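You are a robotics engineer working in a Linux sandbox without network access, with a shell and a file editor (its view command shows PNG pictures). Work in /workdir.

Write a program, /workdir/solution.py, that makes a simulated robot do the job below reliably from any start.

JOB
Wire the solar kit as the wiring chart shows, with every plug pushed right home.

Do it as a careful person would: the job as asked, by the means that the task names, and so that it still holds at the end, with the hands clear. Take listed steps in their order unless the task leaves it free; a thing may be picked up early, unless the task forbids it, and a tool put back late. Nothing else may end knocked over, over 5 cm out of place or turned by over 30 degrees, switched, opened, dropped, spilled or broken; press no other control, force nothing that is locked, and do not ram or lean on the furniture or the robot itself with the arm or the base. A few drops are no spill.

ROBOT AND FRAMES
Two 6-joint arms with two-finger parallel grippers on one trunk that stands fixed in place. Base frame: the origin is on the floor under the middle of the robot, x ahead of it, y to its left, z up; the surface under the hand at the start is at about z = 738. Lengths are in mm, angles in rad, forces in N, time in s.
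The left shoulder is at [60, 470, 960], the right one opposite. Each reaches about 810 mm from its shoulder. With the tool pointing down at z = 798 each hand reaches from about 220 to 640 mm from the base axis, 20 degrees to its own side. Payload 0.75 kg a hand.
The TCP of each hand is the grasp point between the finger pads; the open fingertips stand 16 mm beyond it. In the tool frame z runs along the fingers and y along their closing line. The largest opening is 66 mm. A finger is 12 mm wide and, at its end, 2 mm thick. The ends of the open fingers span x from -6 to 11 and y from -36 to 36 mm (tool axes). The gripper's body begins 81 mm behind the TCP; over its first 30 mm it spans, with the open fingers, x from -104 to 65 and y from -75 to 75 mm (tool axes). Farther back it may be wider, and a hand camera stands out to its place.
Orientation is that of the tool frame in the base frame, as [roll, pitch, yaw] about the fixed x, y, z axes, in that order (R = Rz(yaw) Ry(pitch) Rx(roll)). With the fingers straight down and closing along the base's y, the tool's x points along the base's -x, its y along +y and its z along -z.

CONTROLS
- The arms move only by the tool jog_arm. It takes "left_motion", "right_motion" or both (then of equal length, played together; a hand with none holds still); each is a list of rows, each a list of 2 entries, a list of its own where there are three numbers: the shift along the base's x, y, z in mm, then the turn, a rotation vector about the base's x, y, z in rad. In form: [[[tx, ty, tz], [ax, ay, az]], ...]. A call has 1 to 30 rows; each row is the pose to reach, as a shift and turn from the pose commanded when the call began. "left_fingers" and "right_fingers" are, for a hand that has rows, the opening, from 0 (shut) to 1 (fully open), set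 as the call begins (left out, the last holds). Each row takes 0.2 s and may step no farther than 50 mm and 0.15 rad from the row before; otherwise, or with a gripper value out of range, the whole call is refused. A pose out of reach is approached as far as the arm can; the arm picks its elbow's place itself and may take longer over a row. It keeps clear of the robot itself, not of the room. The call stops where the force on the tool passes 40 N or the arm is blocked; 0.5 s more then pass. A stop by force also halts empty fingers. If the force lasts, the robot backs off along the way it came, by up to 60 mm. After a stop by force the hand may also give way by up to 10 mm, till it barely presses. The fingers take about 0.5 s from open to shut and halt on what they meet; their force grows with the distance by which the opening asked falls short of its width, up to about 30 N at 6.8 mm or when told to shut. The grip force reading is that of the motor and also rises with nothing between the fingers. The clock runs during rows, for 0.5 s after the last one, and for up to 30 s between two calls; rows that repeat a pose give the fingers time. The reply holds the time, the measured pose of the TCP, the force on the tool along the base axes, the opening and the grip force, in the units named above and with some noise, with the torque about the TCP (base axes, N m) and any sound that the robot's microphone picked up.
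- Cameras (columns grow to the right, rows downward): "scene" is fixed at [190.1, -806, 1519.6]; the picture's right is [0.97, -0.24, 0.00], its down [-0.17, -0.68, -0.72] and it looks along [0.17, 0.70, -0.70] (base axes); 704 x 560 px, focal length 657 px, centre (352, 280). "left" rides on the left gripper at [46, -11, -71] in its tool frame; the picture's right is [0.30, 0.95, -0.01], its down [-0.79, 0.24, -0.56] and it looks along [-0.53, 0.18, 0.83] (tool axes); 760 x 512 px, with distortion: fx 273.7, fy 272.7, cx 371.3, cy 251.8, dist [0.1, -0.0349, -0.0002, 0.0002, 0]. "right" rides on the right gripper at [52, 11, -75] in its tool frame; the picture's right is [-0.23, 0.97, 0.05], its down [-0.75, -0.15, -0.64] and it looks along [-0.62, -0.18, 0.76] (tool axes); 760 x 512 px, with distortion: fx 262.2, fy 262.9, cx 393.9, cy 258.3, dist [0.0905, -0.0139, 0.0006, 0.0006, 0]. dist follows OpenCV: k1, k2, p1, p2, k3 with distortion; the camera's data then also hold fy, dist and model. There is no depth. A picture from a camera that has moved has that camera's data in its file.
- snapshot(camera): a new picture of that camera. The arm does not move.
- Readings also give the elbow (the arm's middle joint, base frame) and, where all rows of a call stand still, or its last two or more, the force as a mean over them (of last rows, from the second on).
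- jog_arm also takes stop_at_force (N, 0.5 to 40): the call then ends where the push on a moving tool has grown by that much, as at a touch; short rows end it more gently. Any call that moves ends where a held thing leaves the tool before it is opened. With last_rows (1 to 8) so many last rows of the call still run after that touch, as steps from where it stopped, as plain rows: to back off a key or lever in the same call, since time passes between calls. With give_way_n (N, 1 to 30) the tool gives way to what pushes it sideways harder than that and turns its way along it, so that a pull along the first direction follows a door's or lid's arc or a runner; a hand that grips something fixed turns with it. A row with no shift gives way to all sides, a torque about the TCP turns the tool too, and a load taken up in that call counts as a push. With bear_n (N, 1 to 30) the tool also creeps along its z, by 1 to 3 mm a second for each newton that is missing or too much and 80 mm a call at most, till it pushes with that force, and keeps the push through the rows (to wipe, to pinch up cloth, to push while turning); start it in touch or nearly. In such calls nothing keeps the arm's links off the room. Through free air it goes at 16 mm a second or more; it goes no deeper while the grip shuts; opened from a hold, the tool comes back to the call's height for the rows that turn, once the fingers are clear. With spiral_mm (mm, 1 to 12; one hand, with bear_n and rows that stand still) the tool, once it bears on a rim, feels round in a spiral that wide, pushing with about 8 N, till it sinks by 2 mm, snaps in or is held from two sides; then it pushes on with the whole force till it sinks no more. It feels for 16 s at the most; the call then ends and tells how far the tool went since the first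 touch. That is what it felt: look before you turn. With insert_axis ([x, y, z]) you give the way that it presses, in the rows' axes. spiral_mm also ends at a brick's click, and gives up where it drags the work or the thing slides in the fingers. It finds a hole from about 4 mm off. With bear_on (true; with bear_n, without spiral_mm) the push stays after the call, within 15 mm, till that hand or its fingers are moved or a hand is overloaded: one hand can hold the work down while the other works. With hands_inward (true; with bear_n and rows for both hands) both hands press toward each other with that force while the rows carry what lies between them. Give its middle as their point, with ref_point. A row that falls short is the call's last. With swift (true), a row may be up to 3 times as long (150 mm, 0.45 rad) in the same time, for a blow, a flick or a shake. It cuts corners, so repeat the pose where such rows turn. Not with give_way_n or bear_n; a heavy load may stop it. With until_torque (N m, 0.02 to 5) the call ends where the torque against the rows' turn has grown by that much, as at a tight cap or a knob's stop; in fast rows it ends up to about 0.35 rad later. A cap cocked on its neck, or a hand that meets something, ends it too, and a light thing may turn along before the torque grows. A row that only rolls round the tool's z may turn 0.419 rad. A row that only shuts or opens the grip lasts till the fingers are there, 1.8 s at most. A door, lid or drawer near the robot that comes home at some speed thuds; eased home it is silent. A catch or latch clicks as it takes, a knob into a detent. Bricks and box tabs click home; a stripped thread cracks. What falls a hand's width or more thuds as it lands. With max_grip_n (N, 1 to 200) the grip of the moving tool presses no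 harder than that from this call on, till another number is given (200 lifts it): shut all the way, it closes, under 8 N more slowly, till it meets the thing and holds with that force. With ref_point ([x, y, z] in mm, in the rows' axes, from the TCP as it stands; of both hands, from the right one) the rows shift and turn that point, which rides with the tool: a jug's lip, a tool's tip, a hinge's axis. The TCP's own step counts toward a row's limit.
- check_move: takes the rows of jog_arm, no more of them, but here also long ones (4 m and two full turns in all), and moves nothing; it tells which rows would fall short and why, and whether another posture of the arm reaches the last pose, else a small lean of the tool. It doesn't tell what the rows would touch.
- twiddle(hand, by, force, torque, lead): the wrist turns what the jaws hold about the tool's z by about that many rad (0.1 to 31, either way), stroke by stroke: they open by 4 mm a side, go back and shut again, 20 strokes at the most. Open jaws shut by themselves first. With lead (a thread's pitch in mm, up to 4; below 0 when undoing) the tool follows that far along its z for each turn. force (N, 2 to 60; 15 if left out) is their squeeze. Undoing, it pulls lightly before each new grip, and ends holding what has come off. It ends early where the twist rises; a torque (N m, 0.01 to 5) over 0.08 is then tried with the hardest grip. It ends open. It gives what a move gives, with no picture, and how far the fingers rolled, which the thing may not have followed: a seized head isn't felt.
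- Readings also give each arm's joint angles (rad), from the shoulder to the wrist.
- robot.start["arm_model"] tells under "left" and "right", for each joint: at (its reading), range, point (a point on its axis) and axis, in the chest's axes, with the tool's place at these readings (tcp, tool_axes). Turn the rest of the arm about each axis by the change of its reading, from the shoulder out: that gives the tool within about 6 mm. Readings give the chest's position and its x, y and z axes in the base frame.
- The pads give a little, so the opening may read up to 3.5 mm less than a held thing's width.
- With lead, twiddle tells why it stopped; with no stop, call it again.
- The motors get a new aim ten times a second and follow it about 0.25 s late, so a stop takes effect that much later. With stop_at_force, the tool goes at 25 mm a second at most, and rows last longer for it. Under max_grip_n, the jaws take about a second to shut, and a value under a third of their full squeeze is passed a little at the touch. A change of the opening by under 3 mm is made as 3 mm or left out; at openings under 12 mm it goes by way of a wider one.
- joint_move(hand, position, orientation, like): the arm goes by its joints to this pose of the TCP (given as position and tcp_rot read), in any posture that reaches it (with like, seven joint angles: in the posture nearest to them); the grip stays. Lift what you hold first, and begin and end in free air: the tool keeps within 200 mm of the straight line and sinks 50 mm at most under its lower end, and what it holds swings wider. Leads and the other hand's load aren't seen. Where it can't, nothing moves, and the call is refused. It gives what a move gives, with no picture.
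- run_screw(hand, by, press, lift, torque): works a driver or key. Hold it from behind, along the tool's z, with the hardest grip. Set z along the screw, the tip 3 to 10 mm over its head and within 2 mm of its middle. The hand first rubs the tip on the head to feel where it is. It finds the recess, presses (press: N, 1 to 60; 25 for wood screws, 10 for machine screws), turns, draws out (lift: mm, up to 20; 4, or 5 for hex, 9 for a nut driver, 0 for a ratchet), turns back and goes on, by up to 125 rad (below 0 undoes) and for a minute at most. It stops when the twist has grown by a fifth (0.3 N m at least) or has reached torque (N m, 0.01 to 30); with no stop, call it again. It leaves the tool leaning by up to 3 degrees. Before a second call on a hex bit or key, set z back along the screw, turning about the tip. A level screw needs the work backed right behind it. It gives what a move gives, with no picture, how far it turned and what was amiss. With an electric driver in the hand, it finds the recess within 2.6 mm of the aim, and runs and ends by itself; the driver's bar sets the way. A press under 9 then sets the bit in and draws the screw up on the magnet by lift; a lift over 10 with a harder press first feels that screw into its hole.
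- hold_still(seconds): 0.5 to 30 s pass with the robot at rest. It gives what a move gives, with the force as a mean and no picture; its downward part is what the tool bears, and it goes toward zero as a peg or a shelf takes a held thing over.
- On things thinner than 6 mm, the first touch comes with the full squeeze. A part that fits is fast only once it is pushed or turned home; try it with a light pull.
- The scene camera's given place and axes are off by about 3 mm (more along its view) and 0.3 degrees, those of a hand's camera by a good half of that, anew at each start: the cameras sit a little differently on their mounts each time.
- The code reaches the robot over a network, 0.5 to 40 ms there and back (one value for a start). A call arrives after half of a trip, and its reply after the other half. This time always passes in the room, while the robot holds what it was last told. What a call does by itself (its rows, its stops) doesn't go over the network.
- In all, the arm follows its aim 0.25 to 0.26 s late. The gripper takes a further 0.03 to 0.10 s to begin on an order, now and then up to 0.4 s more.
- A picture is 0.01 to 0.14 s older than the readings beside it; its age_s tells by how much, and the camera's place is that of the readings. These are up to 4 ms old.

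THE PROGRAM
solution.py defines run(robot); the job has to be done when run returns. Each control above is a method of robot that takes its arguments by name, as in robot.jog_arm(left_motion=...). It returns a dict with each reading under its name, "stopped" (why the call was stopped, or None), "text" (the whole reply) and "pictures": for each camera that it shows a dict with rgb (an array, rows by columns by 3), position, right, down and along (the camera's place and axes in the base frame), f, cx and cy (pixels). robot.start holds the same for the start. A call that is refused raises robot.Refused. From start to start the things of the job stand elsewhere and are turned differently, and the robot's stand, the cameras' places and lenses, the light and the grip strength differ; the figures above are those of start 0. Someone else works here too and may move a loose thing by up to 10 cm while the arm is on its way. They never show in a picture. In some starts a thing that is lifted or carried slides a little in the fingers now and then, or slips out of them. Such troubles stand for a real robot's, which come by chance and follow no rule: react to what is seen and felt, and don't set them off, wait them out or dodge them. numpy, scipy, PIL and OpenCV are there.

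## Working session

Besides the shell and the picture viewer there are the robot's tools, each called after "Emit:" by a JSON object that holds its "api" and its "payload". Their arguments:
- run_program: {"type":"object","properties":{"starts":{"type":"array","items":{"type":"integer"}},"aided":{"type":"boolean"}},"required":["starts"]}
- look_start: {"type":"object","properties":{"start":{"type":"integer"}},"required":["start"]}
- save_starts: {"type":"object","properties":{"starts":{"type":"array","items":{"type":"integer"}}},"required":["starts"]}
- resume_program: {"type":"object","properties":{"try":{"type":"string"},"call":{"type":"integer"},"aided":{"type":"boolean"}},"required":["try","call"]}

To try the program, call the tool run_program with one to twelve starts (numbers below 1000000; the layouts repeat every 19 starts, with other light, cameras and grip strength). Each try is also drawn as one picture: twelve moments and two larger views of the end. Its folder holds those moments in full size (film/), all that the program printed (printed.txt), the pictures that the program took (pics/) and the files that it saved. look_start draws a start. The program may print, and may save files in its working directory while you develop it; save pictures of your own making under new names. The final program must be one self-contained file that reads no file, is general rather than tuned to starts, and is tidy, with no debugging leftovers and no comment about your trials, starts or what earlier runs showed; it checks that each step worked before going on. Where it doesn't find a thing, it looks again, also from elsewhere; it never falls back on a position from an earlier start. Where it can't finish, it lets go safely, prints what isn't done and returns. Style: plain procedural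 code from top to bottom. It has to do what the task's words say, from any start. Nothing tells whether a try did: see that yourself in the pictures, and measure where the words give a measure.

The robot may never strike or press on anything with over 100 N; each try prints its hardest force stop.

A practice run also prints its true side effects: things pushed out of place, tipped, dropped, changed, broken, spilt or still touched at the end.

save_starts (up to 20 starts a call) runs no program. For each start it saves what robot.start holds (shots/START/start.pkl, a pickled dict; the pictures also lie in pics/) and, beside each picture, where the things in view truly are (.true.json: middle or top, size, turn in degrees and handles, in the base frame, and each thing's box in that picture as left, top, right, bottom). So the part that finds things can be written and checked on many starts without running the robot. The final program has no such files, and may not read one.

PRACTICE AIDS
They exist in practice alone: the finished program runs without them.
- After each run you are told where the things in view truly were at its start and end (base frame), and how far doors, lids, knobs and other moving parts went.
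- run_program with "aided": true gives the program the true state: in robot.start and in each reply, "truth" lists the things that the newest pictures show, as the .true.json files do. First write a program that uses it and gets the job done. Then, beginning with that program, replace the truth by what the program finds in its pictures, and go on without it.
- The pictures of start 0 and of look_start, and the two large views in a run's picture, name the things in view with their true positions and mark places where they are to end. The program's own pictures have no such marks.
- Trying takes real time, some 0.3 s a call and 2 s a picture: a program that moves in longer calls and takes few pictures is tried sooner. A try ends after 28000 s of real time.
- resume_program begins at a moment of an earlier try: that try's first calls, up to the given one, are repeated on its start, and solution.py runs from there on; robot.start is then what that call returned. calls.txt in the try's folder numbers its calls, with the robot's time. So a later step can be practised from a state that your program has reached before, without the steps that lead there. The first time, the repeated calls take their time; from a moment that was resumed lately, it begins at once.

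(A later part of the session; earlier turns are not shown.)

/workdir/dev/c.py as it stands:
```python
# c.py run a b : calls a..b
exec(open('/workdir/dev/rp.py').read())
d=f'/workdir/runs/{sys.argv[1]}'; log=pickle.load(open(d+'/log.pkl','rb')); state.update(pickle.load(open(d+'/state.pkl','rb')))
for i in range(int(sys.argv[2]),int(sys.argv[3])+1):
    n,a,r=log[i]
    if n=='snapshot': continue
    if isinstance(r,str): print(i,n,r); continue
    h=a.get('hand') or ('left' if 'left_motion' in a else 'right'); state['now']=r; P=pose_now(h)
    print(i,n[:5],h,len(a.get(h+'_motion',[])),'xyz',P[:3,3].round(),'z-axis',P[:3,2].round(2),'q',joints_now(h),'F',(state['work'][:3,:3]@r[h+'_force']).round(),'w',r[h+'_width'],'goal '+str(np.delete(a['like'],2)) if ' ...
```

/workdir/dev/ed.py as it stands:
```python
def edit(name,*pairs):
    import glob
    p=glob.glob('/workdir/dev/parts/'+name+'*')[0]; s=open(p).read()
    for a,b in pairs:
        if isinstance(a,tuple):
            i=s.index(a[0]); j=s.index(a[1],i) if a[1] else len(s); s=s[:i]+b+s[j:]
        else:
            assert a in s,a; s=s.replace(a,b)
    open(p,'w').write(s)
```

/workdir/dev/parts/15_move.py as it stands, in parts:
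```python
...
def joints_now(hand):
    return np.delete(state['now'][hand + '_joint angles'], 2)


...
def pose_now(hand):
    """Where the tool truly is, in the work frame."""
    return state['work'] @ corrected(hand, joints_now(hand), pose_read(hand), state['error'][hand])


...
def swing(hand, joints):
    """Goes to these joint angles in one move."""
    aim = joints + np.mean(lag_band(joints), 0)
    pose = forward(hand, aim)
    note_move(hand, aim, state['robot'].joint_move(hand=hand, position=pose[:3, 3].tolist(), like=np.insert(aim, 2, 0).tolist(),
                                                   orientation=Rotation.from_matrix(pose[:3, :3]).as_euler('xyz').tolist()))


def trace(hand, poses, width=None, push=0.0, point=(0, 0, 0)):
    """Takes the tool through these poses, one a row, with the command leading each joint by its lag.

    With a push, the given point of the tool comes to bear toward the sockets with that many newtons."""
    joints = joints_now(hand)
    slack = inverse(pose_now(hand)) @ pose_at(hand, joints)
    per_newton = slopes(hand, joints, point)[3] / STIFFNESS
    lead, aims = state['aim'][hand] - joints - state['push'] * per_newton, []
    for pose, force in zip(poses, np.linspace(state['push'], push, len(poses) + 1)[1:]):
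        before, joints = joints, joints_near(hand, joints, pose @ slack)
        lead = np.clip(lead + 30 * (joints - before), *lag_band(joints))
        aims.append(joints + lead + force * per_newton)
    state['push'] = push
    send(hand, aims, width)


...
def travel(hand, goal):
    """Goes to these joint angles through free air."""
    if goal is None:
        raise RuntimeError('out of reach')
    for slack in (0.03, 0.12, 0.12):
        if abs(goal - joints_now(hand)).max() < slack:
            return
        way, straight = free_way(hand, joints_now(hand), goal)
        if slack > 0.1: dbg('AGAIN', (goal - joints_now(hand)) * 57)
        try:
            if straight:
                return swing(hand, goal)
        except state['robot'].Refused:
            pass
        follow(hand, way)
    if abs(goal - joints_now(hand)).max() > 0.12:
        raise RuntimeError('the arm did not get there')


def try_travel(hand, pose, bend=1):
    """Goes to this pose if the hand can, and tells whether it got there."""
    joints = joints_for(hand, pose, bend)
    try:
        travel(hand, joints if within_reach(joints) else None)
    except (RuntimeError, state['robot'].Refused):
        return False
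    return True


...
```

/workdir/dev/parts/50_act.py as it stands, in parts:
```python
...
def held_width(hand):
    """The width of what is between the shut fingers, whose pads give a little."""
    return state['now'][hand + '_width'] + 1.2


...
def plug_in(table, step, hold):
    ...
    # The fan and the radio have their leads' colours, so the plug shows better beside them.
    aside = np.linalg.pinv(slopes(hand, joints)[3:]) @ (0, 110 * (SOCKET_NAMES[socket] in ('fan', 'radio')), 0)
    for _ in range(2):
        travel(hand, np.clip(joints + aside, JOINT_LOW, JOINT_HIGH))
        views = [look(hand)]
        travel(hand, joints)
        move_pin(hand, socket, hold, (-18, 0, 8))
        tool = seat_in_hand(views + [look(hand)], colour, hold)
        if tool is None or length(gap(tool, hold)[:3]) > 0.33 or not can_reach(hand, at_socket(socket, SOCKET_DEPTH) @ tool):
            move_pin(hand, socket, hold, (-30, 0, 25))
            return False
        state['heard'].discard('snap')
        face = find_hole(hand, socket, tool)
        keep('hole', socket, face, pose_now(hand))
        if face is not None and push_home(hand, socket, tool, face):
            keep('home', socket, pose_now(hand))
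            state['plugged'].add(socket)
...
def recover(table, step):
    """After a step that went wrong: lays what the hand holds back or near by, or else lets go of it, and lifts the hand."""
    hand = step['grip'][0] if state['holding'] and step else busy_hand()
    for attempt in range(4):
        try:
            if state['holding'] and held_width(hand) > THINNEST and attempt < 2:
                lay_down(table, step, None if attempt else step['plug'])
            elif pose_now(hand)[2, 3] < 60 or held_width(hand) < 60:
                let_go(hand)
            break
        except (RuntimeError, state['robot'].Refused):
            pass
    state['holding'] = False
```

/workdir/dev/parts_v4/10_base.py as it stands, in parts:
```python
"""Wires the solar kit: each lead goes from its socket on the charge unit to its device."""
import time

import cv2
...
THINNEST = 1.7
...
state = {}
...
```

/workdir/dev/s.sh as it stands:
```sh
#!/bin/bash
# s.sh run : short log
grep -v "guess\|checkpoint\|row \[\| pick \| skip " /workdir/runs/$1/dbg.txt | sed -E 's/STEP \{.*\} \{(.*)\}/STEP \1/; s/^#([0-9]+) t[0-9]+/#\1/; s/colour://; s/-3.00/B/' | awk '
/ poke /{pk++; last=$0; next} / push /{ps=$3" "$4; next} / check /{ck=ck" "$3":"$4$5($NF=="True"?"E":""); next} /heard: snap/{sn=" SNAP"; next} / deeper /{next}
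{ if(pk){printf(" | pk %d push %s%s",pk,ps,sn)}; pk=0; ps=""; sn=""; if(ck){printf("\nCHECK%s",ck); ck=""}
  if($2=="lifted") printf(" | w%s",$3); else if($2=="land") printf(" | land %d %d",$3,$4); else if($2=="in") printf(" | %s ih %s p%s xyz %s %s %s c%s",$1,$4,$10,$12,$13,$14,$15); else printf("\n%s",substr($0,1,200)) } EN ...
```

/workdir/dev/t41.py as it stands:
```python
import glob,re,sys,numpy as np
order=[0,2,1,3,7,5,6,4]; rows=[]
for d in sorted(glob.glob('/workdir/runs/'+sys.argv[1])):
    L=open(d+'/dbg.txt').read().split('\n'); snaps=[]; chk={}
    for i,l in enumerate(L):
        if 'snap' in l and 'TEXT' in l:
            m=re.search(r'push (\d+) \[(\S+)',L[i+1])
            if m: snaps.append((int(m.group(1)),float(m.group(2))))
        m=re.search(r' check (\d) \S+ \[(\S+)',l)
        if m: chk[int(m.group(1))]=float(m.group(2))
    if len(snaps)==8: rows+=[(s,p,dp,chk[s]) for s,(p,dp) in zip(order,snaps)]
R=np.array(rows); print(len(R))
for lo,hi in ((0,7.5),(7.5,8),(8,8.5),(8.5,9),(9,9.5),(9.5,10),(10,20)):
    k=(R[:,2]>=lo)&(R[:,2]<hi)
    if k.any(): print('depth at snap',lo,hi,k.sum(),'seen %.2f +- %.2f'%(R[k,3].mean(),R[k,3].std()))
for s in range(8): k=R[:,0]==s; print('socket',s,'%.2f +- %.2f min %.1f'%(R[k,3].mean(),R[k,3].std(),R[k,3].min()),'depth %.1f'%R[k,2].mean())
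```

```bash
cd /workdir; python3 dev/st.py '033_*'; python3 dev/t41.py '033_*' | grep socket; grep "out of reach" runs/033_*/dbg.txt | cut -c1-220 | head
```

```text
033_start127  y[thud#72]^+ y> y+ w> w[#175 the plug is not there] w> w^+ w>[#292 no white plug to take] w[ih#325 0.65 -17°][ih#367 0.58 -18°] w+ r^+ r+ b^+ b+ OK
033_start130  y^+ y+ w>^ w^+ w+4 r^+ r+ b>^ b^[ih#356 0.61 -12°] b^+ b+ OK
033_start138  y^+ y+ w>^ w^+ w+ r^+ r+ b>^ b^+ b+ OK
033_start148  y^+ y>[#104 the plug is not there] y+ w> w[TOW#162] w>^ w^+ w+ r^+ r+ b>^ b^+ b+ OK
033_start149  y^+ y+ w>^ w^+ w+ r^+ r+ b>[#320 the force on the tool changed by as much as w] b>[w7] b^[ih#389 0.58 9°]+ b+ OK
033_start151  y^+ y> y> y+ w>^ w^+ w+ r[TOW#285][w3] r^+ r+ b>^ b^+ b+ OK
033_start152  y^+ y> y+ w>^ w^+ w+ r^+ r+ b>[#352 the force on the tool changed by as much as w] b[#388 the force on the tool changed by as much as w] b[thud#424]^[ih#434 0.66 -28°] b^+ b+ OK
033_start153  y^+ y+ w>^ w^+ w+ r^+ r+ b>^ b^+ b+ OK
033_start155  y^+ y> y+ w>^ w>^ w^+ w[ih#250 0.36 -4°]+ r^+ r+ b>^ b^[ih#392 0.59 -18°] b^+ b+ OK
033_start156  y^+ y+ w>^ w>^ w^+ w+ r^+ r+ b>^ b^+ b+ OK
pokes [ 0  0 74  5  1] push {9: 19, 13: 49, 17: 11, 20: 1}
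socket 0 -0.75 +- 0.76 min -1.9 depth 9.3
socket 1 0.03 +- 0.48 min -0.9 depth 9.5
socket 2 -0.20 +- 0.46 min -0.9 depth 9.3
socket 3 0.61 +- 0.37 min 0.2 depth 9.3
socket 4 0.88 +- 0.77 min -0.2 depth 9.2
socket 5 0.16 +- 0.51 min -0.8 depth 8.9
socket 6 -0.23 +- 0.77 min -1.6 depth 9.2
socket 7 -0.39 +- 0.75 min -1.3 depth 8.5
runs/033_start155/dbg.txt:#367 t662 TEXT [right hand out of reach, approached as far as the arm can: row 1 (row 1: the arm can't take that pose from this posture; short by 0.0 mm and 0.07 rad)]
```

```bash
cd /workdir && for a in "149 318 325" "152 350 357" "152 386 393"; do set -- $a; python3 dev/c.py 033_start$1 $2 $3 | cut -c1-160; echo; done; for s in 127 130 152 155; do dev/s.sh 033_start$s | grep -E "p-(1[0-9]|2[0-9])\.|0.36 p" | cut -c1-220; done; cat dev/ih.py | head -20
```

```text
318 jog_a left 2 xyz [-99. 335.  19.] z-axis [ 0.55  0.18 -0.82] q [ 0.55  0.65  1.9  -1.39  0.41  1.92] F [-1.  1.  2.] w 11.9 
319 jog_a left 4 xyz [-122.  326.   78.] z-axis [ 0.55  0.18 -0.82] q [ 0.59  0.46  1.99 -1.15  0.46  1.7 ] F [ 2. -1. -2.] w 11.9 
320 jog_a left 10 xyz [-110.  330.  174.] z-axis [ 0.61 -0.08 -0.79] q [ 0.45  0.2   2.01 -0.34  0.31  0.53] F [ 6. -0. -7.] w 11.9 
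321 jog_a left 12 xyz [-233.  171.   97.] z-axis [ 0.33  0.49 -0.81] q [ 1.1   0.62  1.59 -0.67  1.26  2.25] F [-3.  3.  1.] w 11.9 
322 jog_a left 8 xyz [-220.  189.   33.] z-axis [ 0.33  0.49 -0.8 ] q [ 1.06  0.75  1.62 -0.73  1.11  2.33] F [ 0. -1.  1.] w 11.9 
323 jog_a left 2 xyz [-220.  189.   33.] z-axis [ 0.33  0.49 -0.8 ] q [ 1.06  0.75  1.62 -0.73  1.11  2.33] F [ 0. -1.  0.] w 25.7 
324 jog_a left 4 xyz [-230.  166.  105.] z-axis [ 0.35  0.51 -0.79] q [ 1.12  0.63  1.57 -0.69  1.29  2.26] F [-0. -0. -2.] w 25.7 
325 joint left 0 xyz [-230.  164.  137.] z-axis [-0.  0. -1.] q [ 0.85  0.43  1.62 -0.03  1.11  0.02] F [ 2. -2. -0.] w 25.7 

350 jog_a left 4 xyz [-119.  331.   74.] z-axis [ 0.71 -0.03 -0.7 ] q [ 1.04  0.34  2.36  1.55 -0.65 -0.65] F [ 1. -1. -2.] w 11.9 
351 jog_a left 15 xyz [-119.  314.  292.] z-axis [ 0.56 -0.59 -0.59] q [ 0.74 -0.37  2.33 -0.06  0.27  0.03] F [ 0. -0. -3.] w 11.9 
352 jog_a left 10 xyz [-88. 298. 493.] z-axis [ 0.54 -0.52 -0.66] q [ 0.72 -0.24  1.48 -0.06  1.09  0.01] F [ 1.  1. -6.] w 11.9 
353 jog_a left 18 xyz [-113.  328.   94.] z-axis [ 0.75 -0.04 -0.67] q [ 1.05  0.29  2.36  1.54 -0.69 -0.66] F [ 0. -0.  1.] w 11.9 
354 jog_a left 8 xyz [-87. 327.  36.] z-axis [ 0.75 -0.04 -0.67] q [ 0.97  0.52  2.29  1.3  -0.68 -0.44] F [-1.  1.  2.] w 11.9 
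355 jog_a left 2 xyz [-87. 326.  36.] z-axis [ 0.74 -0.04 -0.67] q [ 0.97  0.52  2.29  1.29 -0.68 -0.44] F [-0.  3.  2.] w 25.8 
356 jog_a left 4 xyz [-121.  328.  106.] z-axis [ 0.78 -0.05 -0.63] q [ 1.09  0.27  2.38  1.54 -0.75 -0.64] F [ 1. -1. -2.] w 25.8 
357 joint left 0 xyz [-149.  328.  135.] z-axis [-0.01  0.01 -1.  ] q [ 0.77  0.18  2.   -0.03  1.   -0.01] F [-0.  0. -2.] w 25.8 

386 jog_a right 2 xyz [-105.  226.   22.] z-axis [ 0.67  0.25 -0.7 ] q [ 1.26  1.16  0.88 -0.93  0.73  1.47] F [-1. -1.  2.] w 12.1 
387 jog_a right 4 xyz [-134.  214.   72.] z-axis [ 0.67  0.23 -0.71] q [ 1.3   0.97  1.07 -0.94  0.77  1.51] F [ 1.  5. -1.] w 12.1 
388 jog_a right 9 xyz [-99. 248. 190.] z-axis [ 0.39  0.56 -0.73] q [ 1.13  0.85  0.88 -0.12  0.67  0.18] F [ 2.  0. -3.] w 11.9 
389 jog_a right 11 xyz [-163.   71.  105.] z-axis [ 0.74  0.02 -0.67] q [ 1.31  0.6   1.72 -1.18  0.87  2.1 ] F [ 1.  1. -1.] w 11.9 
390 jog_a right 2 xyz [-164.   70.  103.] z-axis [ 0.74  0.02 -0.67] q [ 1.31  0.6   1.73 -1.18  0.86  2.1 ] F [0. 1. 1.] w 26.0 
391 jog_a right 4 xyz [-201.   78.  178.] z-axis [ 0.77  0.03 -0.64] q [ 1.41  0.44  1.73 -1.1   1.    2.  ] F [ 1.  2. -1.] w 25.8 
392 joint right 0 xyz [-203.   78.  145.] z-axis [ 0.01  0.   -1.  ] q [ 1.12  0.58  1.34 -0.04  1.23  0.1 ] F [-2. -3.  0.] w 25.8 
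393 jog_a right 2 xyz [-203.   79.  145.] z-axis [ 0.  0. -1.] q [ 1.12  0.58  1.34 -0.04  1.23  0.09] F [-1. -2.  1.] w 66.0 

#314 STEP white plug:(-128 59 -14°) grip:[right 30 B 0] | w12.20 | #325 ih [0.52 p-17.4 xyz 3.5 -1.7 2.7] c0.99 | pk 11 push  | #367 ih [0.50 p-17.8 xyz 3.1 -2.1 4.3] c1.00 | pk 11 push 
#339 STEP blue plug:(-183 15 -11°) grip:[right 45 B 0] | w13.20 | land -180 -60 | #356 ih [0.51 p-12.3 xyz -0.1 -0.3 3.7] c1.00
#424 TEXT [heard: thud] | land -160 -80 | #434 ih [0.48 p-27.9 xyz 0.0 0.3 -1.1] c0.82
#240 STEP white plug:(-162 33 -38°) grip:[right 35 B 0] | w13.10 | #250 ih [0.36 p-3.5 xyz 1.1 -0.9 -1.2] c1.00 | pk 3 push 20 [9.7 SNAP
#375 STEP blue plug:(-90 -32 -33°) grip:[right 45 B 0] | w13.10 | land -180 -80 | #392 ih [0.51 p-17.7 xyz 1.6 -0.2 4.1] c1.00
# ih.py run : crops of all in-hand pictures
exec(open('/workdir/dev/rp.py').read())
ims=[]
for run in sys.argv[1:]:
  V,T,log=load(run)
  for v in V:
    if v['width']<30:
        im=zoom(v,apply(v['tool'],[8,0,8]),75,2)
        cv2.putText(im,f"{run[9:]} {v['hand'][0]} #{v['call']} w{v['width']}",(3,14),0,.5,(0,255,0),1); ims.append(im)
if os.path.exists('/workdir/v/a.jpg'): os.remove('/workdir/v/a.jpg')
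sheet(ims,6,'/workdir/v/a.jpg')
```

```bash
cd /workdir && python3 - <<'E'
exec(open('/workdir/dev/ed.py').read())
edit('15',
('''def trace(hand''','''def steady(hand):
    """Commands the pose that a raised hand has, so that the command is known again after a stop."""
    if pose_now(hand)[2, 3] > 70:
        with contextlib.suppress(state['robot'].Refused):
            swing(hand, joints_now(hand))


def trace(hand'''),
('''        try:
            if straight:
                return swing(hand, goal)
        except state['robot'].Refused:
            pass
''','''        if straight:
            with contextlib.suppress(state['robot'].Refused):
                swing(hand, goal)
                return
'''))
edit('10',("import time\n","import contextlib\nimport time\n"))
edit('50',
('''        try:
            if state['holding'] and held_width(hand) > THINNEST and attempt < 2:
''','''        with contextlib.suppress(RuntimeError, state['robot'].Refused):
            if state['holding'] and held_width(hand) > THINNEST and attempt < 2:
                steady(hand)
'''),
('''            break
        except (RuntimeError, state['robot'].Refused):
            pass
''','''            break
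'''),
("> 0.33 or","> 0.25 or"))
E
grep checkpoint runs/033_start152/dbg.txt | tr '\n' ' '; cat dev/parts/*.py | awk 'length>120' | grep -v "dbg(" | wc -l
```

```text
#60 t71 checkpoint #108 t169 checkpoint #125 t192 checkpoint #157 t240 checkpoint #187 t305 checkpoint #224 t380 checkpoint #256 t424 checkpoint #301 t507 checkpoint #332 t553 checkpoint #358 t630 checkpoint #393 t691 checkpoint #441 t776 checkpoint #480 t854 checkpoint #511 t895 checkpoint 63
```

```bash
cd /workdir && ls dev dev/parts && wc -l dev/parts/* && cat dev/mk.sh && cat dev/harness.py
```

```text
dev:
base0.py
c.py
c0.pkl
c1.pkl
e0.pkl
e1.pkl
ed.py
exp1.py
exp2.py
exp3.py
exp4.py
faces.pkl
fitk.py
free_008_start0.pkl
free_008_start10.pkl
free_008_start2.pkl
free_009_start1.pkl
free_009_start12.pkl
free_009_start3.pkl
go.py
go2.py
gt.pkl
gt2.pkl
harness.py
ih.py
kin.py
mk.sh
parts
parts_v1
parts_v2
parts_v3
parts_v4
picks.pkl
picks.py
reg.py
rp.py
rz.py
s.sh
sc.py
sfm.py
sfm2.txt
sfm9.txt
sfm_005_start0.pkl
sfm_005_start2.pkl
sfm_005_start9.pkl
st.py
sv.py
t1.py
t10.py
t11.py
t12.py
t13.py
t14.py
t15.py
t16.py
t17.py
t18.py
t19.py
t2.py
t20.py
t21.py
t22.py
t23.py
t24.py
t25.py
t26.py
t27.py
t28.py
t29.py
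t3.py
t30.py
t31.py
t32.py
t33.py
t34.py
t35.py
t36.py
t37.py
t38.py
t39.py
t4.py
t40.py
t41.py
t42.py
t43.py
t5.py
t6.py
t7.py
t8.py
t9.py
tints.pkl
top.py
util.py
x.py

dev/parts:
10_base.py
15_move.py
20_survey.py
30_plugs.py
40_plan.py
50_act.py
60_run.py
  145 dev/parts/10_base.py
  228 dev/parts/15_move.py
  244 dev/parts/20_survey.py
  208 dev/parts/30_plugs.py
  188 dev/parts/40_plan.py
  302 dev/parts/50_act.py
  119 dev/parts/60_run.py
 1434 total
#!/bin/bash
cd /workdir; cat dev/parts/*.py $@ dev/harness.py > solution.py; python3 -m py_compile solution.py


# ---- development harness
import pickle as _pickle, traceback as _tb, copy as _copy
np.set_printoptions(precision=1, suppress=True, linewidth=200)
_run = run
_lines = []; _points = {}
_KEYS = ('error', 'work', 'camera', 'sockets', 'command', 'plugged', 'missed', 'push', 'holding', 'chance', 'extra')
def _fmt(v):
    if isinstance(v, np.ndarray) and v.shape == (4, 4): return '(%.0f %.0f %.0f°)' % (v[0, 3], v[1, 3], np.degrees(np.arctan2(v[1, 0], v[0, 0])))
    if isinstance(v, dict): return '{' + ' '.join(f'{k}:{_fmt(x)}' for k, x in v.items()) + '}'
    if isinstance(v, (list, tuple)): return '[' + ' '.join(map(_fmt, v)) + ']'
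    if isinstance(v, (float, np.floating)): return '%.2f' % v
    if isinstance(v, np.ndarray): return '[' + ' '.join('%.1f' % x for x in v.ravel()) + ']'
    return str(v)
def dbg(*a):
    _lines.append('#%d t%.0f ' % (len(state['robot'].log) - 1, state['now']['time']) + ' '.join(map(_fmt, a)))
SNAP = True; _kept = []
def keep(*a):
    _kept.append((len(state['robot'].log) - 1,) + a)
def checkpoint():
    _points[len(state['robot'].log) - 1] = _copy.deepcopy({k: v for k, v in state.items() if k not in ('robot', 'now')}); dbg('checkpoint')
class _Rec:
    def __init__(s, robot):
        s.r = robot; s.start = robot.start; s.Refused = robot.Refused; s.log = []; s.add('start', {}, robot.start)
    def add(s, n, a, r):
        d = dict(r); d['pictures'] = {c: {k: v for k, v in p.items() if k != 'rgb'} for c, p in r.get('pictures', {}).items()}
        s.log.append((n, a, d))
    def __getattr__(s, n):
        def f(**a):
            try: r = getattr(s.r, n)(**a)
            except s.Refused as e:
                s.log.append((n, a, str(e))); dbg('REFUSED', n, e); raise
            s.add(n, a, r)
            extra = [l for l in r['text'].split('\n') if not l.startswith(('left_', 'right_', 'chest', 'time', 'taken', 'stops so')) and 'joints allow' not in l]
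            if extra and n != 'check_move': dbg('TEXT', extra)
            return r
        return f
_print = print
def print(*a):
    dbg('PRINT', *a); _print(*a)
def run(robot):
    rec = _Rec(robot)
    try:
        if 'RESUME' in globals():
            state.update(_pickle.load(open(f'/workdir/runs/{RESUME[0]}/points.pkl', 'rb'))[RESUME[1]]); state.update(robot=rec, now=rec.start); state.setdefault('tried', []); state.setdefault('wide', False)
            globals().get('resumed', wire)()
        else: _run(rec)
    except Exception: print(_tb.format_exc())
    finally:
        _pickle.dump(rec.log, open('log.pkl', 'wb')); _pickle.dump(_points, open('points.pkl', 'wb'))
        _pickle.dump({k: v for k, v in state.items() if k not in ('robot', 'now')}, open('state.pkl', 'wb'))
        _pickle.dump(_kept, open('kept.pkl', 'wb'))
        open('dbg.txt', 'w').write('\n'.join(_lines) + '\n')
```

```bash
cd /workdir && cat dev/parts/10_base.py dev/parts/15_move.py
```

```text
"""Wires the solar kit: each lead goes from its socket on the charge unit to its device."""
import contextlib
import time

import cv2
import numpy as np
from scipy import ndimage, sparse
from scipy.optimize import least_squares
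from scipy.sparse.csgraph import connected_components
from scipy.spatial.transform import Rotation

# The arms. An arm's error has 6 joint offsets, 3 link lengths, the mount's pose and the camera's pose.
SIDE = {'left': 1.0, 'right': -1.0}
OTHER = {'left': 'right', 'right': 'left'}
LINKS = np.array([305.85, 300.0, 199.7])
ELBOW_SET = 0.196
WRIST_TO_TOOL = np.array([[0, 0, 1.0], [0, 1, 0], [-1, 0, 0]])
JOINT_LOW = np.array([-2.9, -1.15, 0.55, -2.85, -1.65, -2.85])
JOINT_HIGH = np.array([2.9, 1.19, 2.9, 2.85, 2.0, 2.85])
ERROR_SPREAD = np.r_[0.01, 0.015, 0.015, 0.05, 0.04, 0.05, [2.0] * 3, [0.008] * 3, [5.0] * 3, [0.004] * 3, [2.0] * 3]
NO_ERROR = np.zeros(len(ERROR_SPREAD))
STIFFNESS = np.array([90, 265, 210, 75, 180, 15]) * 1000.0
# Slices through the gripper, in tool axes: x from, x to, half of the width, z.
GRIPPER_SLICES = [(-2, 7, 16, 16), (-8, 17, 28, -15), (-14, 26, 42, -45), (-30, 40, 60, -78), (-35, 40, 75, -105),
                  (40, 72, 30, -78), (40, 78, 30, -105),
                  (-104, -35, 25, -81), (-104, -35, 25, -125), (-35, 35, 45, -150), (-35, 35, 45, -200)]
GRIPPER = np.array([(x, y, z) for low, high, half, z in GRIPPER_SLICES
                    for x in np.linspace(low, high, 4) for y in np.linspace(-half, half, 6)])
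TILTS = (45, 40, 50, 35, 30, 20, 10, 0, -15, -30)
# Where along a plug the pads take it (its body, its boot or its cable), and how far they are turned against it.
BODY, BOOT, CABLE = -3.0, -23.0, -55.0
HOLDS = [(along, back + skew) for along in (BODY, BOOT) for back in (0, np.pi) for skew in (0, 0.4, -0.4)]
PARKING = (-215, 380, 270, 0, 3)
DECK_CORNER = (190.0, 852.0)

# The kit. Sockets are numbered from left to right: panel, lamp, SOLAR, LIGHT, FAN, USB, fan, radio.
LEADS = {'yellow': (0, 2), 'white': (1, 3), 'red': (7, 5), 'blue': (6, 4)}
SOCKET_NAMES = ('panel', 'lamp', 'SOLAR', 'LIGHT', 'FAN', 'USB', 'fan', 'radio')
# Boxes round the devices: their socket, then x, y from the socket and z of the low and the high corner.
DEVICES = [(0, (0, -35, -9), (70, 35, 70)), (0, (10, -85, 100), (70, 85, 170)), (0, (60, -85, 105), (130, 85, 230)),
           (1, (0, -38, -9), (72, 38, 170)), (2, (0, -185, -9), (130, 35, 90)), (6, (0, -35, -9), (70, 35, 70)),
           (6, (18, -62, -9), (55, 62, 215)), (7, (0, -58, -9), (50, 58, 110)), (7, (25, -120, 100), (50, 58, 240)),
           (2, (130, -600, -9), (400, 450, 400))]
SOCKET_HEIGHT = 40.0
SOCKET_DEPTH = 10.0
PLUG_WIDTH = {'yellow': 13.0, 'white': 13.0, 'blue': 13.0, 'red': 18.0}
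PLUG_HALF_HEIGHT = 5.7
THINNEST = 1.7
PIN_TIP = 25.0
LEAD_SPAN = 380.0
CELL = 1.5
# How far a plug is likely to be turned and shifted from a first guess, in its own axes.
ON_TABLE = (0, 0, 0.12, 2.5, 2, 0)
IN_HAND = (0.02, 0.08, 0.02, 1.3, 1, 1.5)
IN_SOCKET = (0, 0, 0.02, 3, 1, 0)

state = {}


# ---------------------------------------------------------------- geometry

def frame(rotation=None, place=(0, 0, 0)):
    out = np.eye(4)
    if rotation is not None:
        out[:3, :3] = rotation
    out[:3, 3] = place
    return out


def shift(x=0.0, y=0.0, z=0.0):
    return frame(None, (x, y, z))


def turn(axis, angle):
    out = np.eye(4)
    i, j = {'x': (1, 2), 'y': (2, 0), 'z': (0, 1)}[axis]
    out[i, i] = out[j, j] = np.cos(angle)
    out[j, i] = np.sin(angle)
    out[i, j] = -out[j, i]
    return out


def nudge(six):
    return frame(cv2.Rodrigues(np.array(six[:3], float))[0], six[3:6])


def inverse(pose):
    return frame(pose[:3, :3].T, -pose[:3, :3].T @ pose[:3, 3])


def apply(pose, points):
    return np.asarray(points, float) @ pose[:3, :3].T + pose[:3, 3]


def gap(new, old):
    """The turn (a rotation vector) and the shift that lead from one pose to another."""
    return np.r_[Rotation.from_matrix(new[:3, :3] @ old[:3, :3].T).as_rotvec(), new[:3, 3] - old[:3, 3]]


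def between(start, end, share):
    step = gap(end, start) * share
    return frame(Rotation.from_rotvec(step[:3]).as_matrix() @ start[:3, :3], start[:3, 3] + step[3:])


def length(vectors):
    return np.linalg.norm(vectors, axis=-1)


def unit(vectors):
    return vectors / np.maximum(length(vectors), 1e-9)[..., None]


def ramp(value, low, high):
    return np.clip((value - low) / (high - low), 0, 1)


def shoulder(hand, error):
    return shift(60, 470 * SIDE[hand], 960) @ nudge(error[9:15])


def forward(hand, joints, error=NO_ERROR):
    q, s, links = joints + error[:6], -SIDE[hand], LINKS + error[6:9]
    return (shoulder(hand, error) @ turn('z', s * q[0]) @ turn('y', q[1] + ELBOW_SET) @ shift(z=links[0])
            @ turn('y', q[2] - ELBOW_SET - np.pi / 2) @ shift(links[1]) @ turn('x', s * q[3]) @ turn('y', q[4])
            @ turn('x', s * q[5]) @ shift(links[2]) @ frame(WRIST_TO_TOOL))


def backward(hand, pose, bend, error=NO_ERROR):
    """The joint angles for a tool pose, with the wrist bent down (1) or up (-1)."""
    s, (upper, fore, wrist) = -SIDE[hand], LINKS + error[6:9]
    local = inverse(shoulder(hand, error)) @ pose @ shift(z=-wrist)
    far = length(local[:3, 3])
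    yaw, rise = np.arctan2(local[1, 3], local[0, 3]), np.arcsin(local[2, 3] / far)
    lean = np.pi / 2 - rise - ELBOW_SET - np.arccos(min((upper ** 2 + far ** 2 - fore ** 2) / (2 * upper * far), 1))
    dip = np.arccos(min((fore ** 2 + far ** 2 - upper ** 2) / (2 * fore * far), 1)) - rise
    w = (turn('y', -dip) @ turn('z', -yaw) @ local)[:3, :3] @ WRIST_TO_TOOL.T
    return np.array([s * yaw, lean, dip + np.pi / 2 - lean, s * np.arctan2(bend * w[1, 0], -bend * w[2, 0]),
                     bend * np.arccos(np.clip(w[0, 0], -1, 1)), s * np.arctan2(bend * w[0, 1], bend * w[0, 2])]) - error[:6]


def tool_at(x, y, z, yaw, tilt):
    """A tool pose, with the fingers tilted forward from straight down; angles in degrees."""
    return shift(x, y, z) @ turn('z', np.radians(yaw)) @ turn('y', np.pi - np.radians(tilt))


# ---------------------------------------------------------------- moving

def joints_now(hand):
    return np.delete(state['now'][hand + '_joint angles'], 2)


def pose_read(hand):
    now = state['now']
    return frame(Rotation.from_euler('xyz', now[hand + '_tcp_rot']).as_matrix(), now[hand + '_position'])


def corrected(hand, joints, read, error):
    return forward(hand, joints, error) @ inverse(forward(hand, joints)) @ read


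def pose_now(hand):
    """Where the tool truly is, in the work frame."""
    return state['work'] @ corrected(hand, joints_now(hand), pose_read(hand), state['error'][hand])


def pose_at(hand, joints):
    return state['work'] @ forward(hand, joints, state['error'][hand])


def joints_for(hand, pose, bend):
    return backward(hand, inverse(state['work']) @ pose, bend, state['error'][hand])


def lag_band(joints):
    """How far the command has to lead a joint that falls and one that rises, for friction and weight."""
    load, dip = np.sin(joints[1] + ELBOW_SET), joints[1] + joints[2] - np.pi / 2
    rolling = np.cos(dip) * np.sin(joints[4]) * np.sin(joints[3])
    bending = np.sin(dip) * np.sin(joints[4]) - np.cos(dip) * np.cos(joints[4]) * np.cos(joints[3])
    weight = np.array([0, -7.2 - 19.5 * load, -2 - 8.5 * np.cos(dip), 2 + 11 * rolling, 1 + 7.5 * bending, 0])
    friction = np.array([4.8, 5.2 + 10.5 * load, 6.8, 2.5, 2, 3.5])
    return (weight - friction) / 1000, (weight + friction) / 1000


def slopes(hand, joints, point=(0, 0, 0)):
    """How the tool turns, and how a point of it shifts, with each joint."""
    poses = [pose_at(hand, joints + tiny) @ shift(*point) for tiny in 1e-5 * np.eye(7, 6, -1)]
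    return np.array([gap(pose, poses[0]) for pose in poses[1:]]).T * 1e5


def joints_near(hand, joints, pose):
    """The joint angles for a pose close by. With a straight wrist the tool's turn gives way, and not its place."""
    weights = np.array([100, 100, 100, 1, 1, 1])
    slope = slopes(hand, joints) * weights[:, None]
    for _ in range(3):
        joints = joints + np.linalg.solve(slope.T @ slope + 50 * np.eye(6), slope.T @ (gap(pose, pose_at(hand, joints)) * weights))
    return joints


def free_aim(hand, aim):
    """The command nearest to this one that would leave the arm where it is, in free air."""
    return joints_now(hand) + np.clip(aim - joints_now(hand), *lag_band(joints_now(hand)))


def note_move(hand, aim, reply):
    """Keeps the readings, the commanded joint angles and the sounds of a move. A move that was stopped ends the step."""
    state['now'] = reply
    state['aim'][hand] = free_aim(hand, aim) if 'out of reach' in reply['text'] and not state['push'] else aim
    state['heard'] |= {sound for sound in ('snap', 'pop') if sound in reply['text']}
    if reply['stopped']:
        state['aim'][hand], state['push'] = joints_now(hand), 0
        raise RuntimeError(reply['stopped'])


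def send(hand, aims, width=None, **arguments):
    """Plays a list of commanded joint angles as rows."""
    steps = [gap(forward(hand, aim), forward(hand, state['aim'][hand])) for aim in aims]
    arguments[hand + '_motion'] = [[step[3:].tolist(), step[:3].tolist()] for step in steps]
    if width is not None:
        arguments[hand + '_fingers'] = width / 66
    note_move(hand, aims[-1], state['robot'].jog_arm(**arguments))


def set_fingers(hand, width):
    send(hand, [state['aim'][hand]] * 2, width)


def swing(hand, joints):
    """Goes to these joint angles in one move."""
    aim = joints + np.mean(lag_band(joints), 0)
    pose = forward(hand, aim)
    note_move(hand, aim, state['robot'].joint_move(hand=hand, position=pose[:3, 3].tolist(), like=np.insert(aim, 2, 0).tolist(),
                                                   orientation=Rotation.from_matrix(pose[:3, :3]).as_euler('xyz').tolist()))


def steady(hand):
    """Commands the pose that a raised hand has, so that the command is known again after a stop."""
    if pose_now(hand)[2, 3] > 70:
        with contextlib.suppress(state['robot'].Refused):
            swing(hand, joints_now(hand))


def trace(hand, poses, width=None, push=0.0, point=(0, 0, 0)):
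    """Takes the tool through these poses, one a row, with the command leading each joint by its lag.

    With a push, the given point of the tool comes to bear toward the sockets with that many newtons."""
    joints = joints_now(hand)
    slack = inverse(pose_now(hand)) @ pose_at(hand, joints)
    per_newton = slopes(hand, joints, point)[3] / STIFFNESS
    lead, aims = state['aim'][hand] - joints - state['push'] * per_newton, []
    for pose, force in zip(poses, np.linspace(state['push'], push, len(poses) + 1)[1:]):
        before, joints = joints, joints_near(hand, joints, pose @ slack)
        lead = np.clip(lead + 30 * (joints - before), *lag_band(joints))
        aims.append(joints + lead + force * per_newton)
    state['push'] = push
    send(hand, aims, width)


def glide(hand, target, speed=120.0, width=None, push=0.0, point=(0, 0, 0)):
    """Moves the tool along a straight line, easing in and out."""
    start = pose_now(hand)
    step = gap(target, start)
    rows = int(min(30, 1 + np.ceil(max(length(step[3:]) / speed, length(step[:3]) / 0.36, abs(push - state['push']) / 25) / 0.2)))
    trace(hand, [between(start, target, share) for share in (1 - np.cos(np.pi * np.arange(1, rows + 1) / rows)) / 2], width, push, point)


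def clearance(points):
    """How far these points stay from the robot's deck, the devices and the plugs that are in."""
    deck = length(np.maximum(apply(inverse(state['work']), points)[:, ::2] - DECK_CORNER, 0)).min()
    if 'sockets' not in state:
        return deck
    boxes = DEVICES + [(socket, (-45, -9, 32), (0, 9, 48)) for socket in state['plugged']]
    corners = np.array([np.add((low, high), (0, state['sockets'][socket, 1], 0)) for socket, low, high in boxes])
    return min(deck, length(np.maximum(np.maximum(corners[:, 0] - points[:, None], points[:, None] - corners[:, 1]), 0)).min())


def within_reach(joints):
    return (joints > JOINT_LOW).all() and (joints < JOINT_HIGH).all()


def posture(hand, start, end):
    """The joint angles at one pose from which the tool can glide to another, or None."""
    poses, ways = (start, between(start, end, 0.5), end), []
    for bend in (1, -1):
        way = np.array([joints_for(hand, pose, bend) for pose in poses])
        wrist = np.minimum(bend * way[:, 4], bend * (way[:, 4] + state['error'][hand][4]))
        if within_reach(way) and wrist.min() > 0.17 and abs(np.diff(way, axis=0)).max() < 0.5:
            ways.append(way[0])
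    if ways and all(clearance(apply(pose, GRIPPER)) > 5 for pose in poses):
        return min(ways, key=lambda joints: abs(joints[3]))
    return None


def follow(hand, way):
    """Runs through a list of joint angles. A lead is lifted slowly, with a stop in case it is caught."""
    poses = [forward(hand, joints) for joints in way]
    care = {'stop_at_force': 20} if state['holding'] and (state['doubt'] or poses[-1][2, 3] > poses[0][2, 3] + 100) else {}
    steps = np.array([gap(new, old) for old, new in zip(poses, poses[1:])])
    effort = np.cumsum(np.r_[0, np.max([length(steps[:, 3:]) / 42, length(steps[:, :3]) / 0.13, abs(np.diff(way[:, 3])) / 0.16], 0)])
    rows = np.arange(1, int(effort[-1]) + 4)
    pace = np.minimum(np.minimum(rows, rows[::-1]), 3)
    way = np.array([np.interp(np.cumsum(pace) * effort[-1] / pace.sum(), effort, joint) for joint in way.T]).T
    for first in range(0, len(way), 30):
        send(hand, [joints + np.mean(lag_band(joints), 0) for joints in way[first:first + 30]], **care)
        if abs(joints_now(hand) - way[:first + 30][-1]).max() > 0.3:
            break
    aim = state['aim'][hand]
    if length(gap(forward(hand, free_aim(hand, aim)), forward(hand, aim))[3:]) > 20:
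        raise RuntimeError('the hand is held back')


def free_way(hand, start, goal):
    """A list of joint angles that keeps clear of things, and whether it is straight. A plug goes in an arc over the leads."""
    def room(joints):
        points = apply(pose_at(hand, joints), GRIPPER)
        return np.array([clearance(points), points[:, 2].min()])

    ends = np.array([room(start), room(goal)])
    needed = np.minimum(ends.min(0) - (2, 10), (30, 90))
    height = min(220, 50 + 0.6 * length(gap(pose_at(hand, goal), pose_at(hand, start))[3:5]))
    lift = state['holding'] * max(0, height - ends[:, 1].mean())
    arc = np.linalg.pinv(slopes(hand, (start + goal) / 2)[3:]) @ (0, 0, lift)
    angles = np.linspace(0, np.pi, 40)[:, None]
    for spread in np.linspace(0, 0.8, 300):
        way = start + (goal - start) * (1 - np.cos(angles)) / 2 + (arc + spread * state['chance'].normal(size=6)) * np.sin(angles)
        # The forearm can only be made to roll while the wrist is bent.
        share = np.cumsum(np.sin(angles[:, 0]) * (1e-3 + ramp(abs(way[:, 4]), 0.12, 0.4)))
        change = start[3] + (goal[3] - start[3]) * share / share[-1] - way[:, 3]
        way = np.clip(way + np.outer(change, (0, 0, 0, 1, 0, -1)), JOINT_LOW - 0.03, JOINT_HIGH + 0.03)
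        if all((room(joints) >= needed).all() for joints in np.roll(way, 20, 0)):
            return way, not spread and not state['holding']
    raise RuntimeError('no free way')


def travel(hand, goal):
    """Goes to these joint angles through free air."""
    if goal is None:
        raise RuntimeError('out of reach')
    for slack in (0.03, 0.12, 0.12):
        if abs(goal - joints_now(hand)).max() < slack:
            return
        way, straight = free_way(hand, joints_now(hand), goal)
        if slack > 0.1: dbg('AGAIN', (goal - joints_now(hand)) * 57)
        if straight:
            with contextlib.suppress(state['robot'].Refused):
                swing(hand, goal)
                return
        follow(hand, way)
    if abs(goal - joints_now(hand)).max() > 0.12:
        raise RuntimeError('the arm did not get there')


def try_travel(hand, pose, bend=1):
    """Goes to this pose if the hand can, and tells whether it got there."""
    joints = joints_for(hand, pose, bend)
    try:
        travel(hand, joints if within_reach(joints) else None)
    except (RuntimeError, state['robot'].Refused):
        return False
    return True


def station(hand, x, y, z, yaw, tilt):
    """A tool pose with y counted from the robot's middle, and y and yaw toward the hand's own side."""
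    return tool_at(x, apply(state['work'], (300, 0, 738))[1] + SIDE[hand] * y, z, SIDE[hand] * yaw, tilt)


def park(hand):
    try_travel(hand, station(hand, *PARKING))


def busy_hand():
    return max(SIDE, key=lambda hand: length(gap(pose_now(hand), station(hand, *PARKING))[3:]))
```

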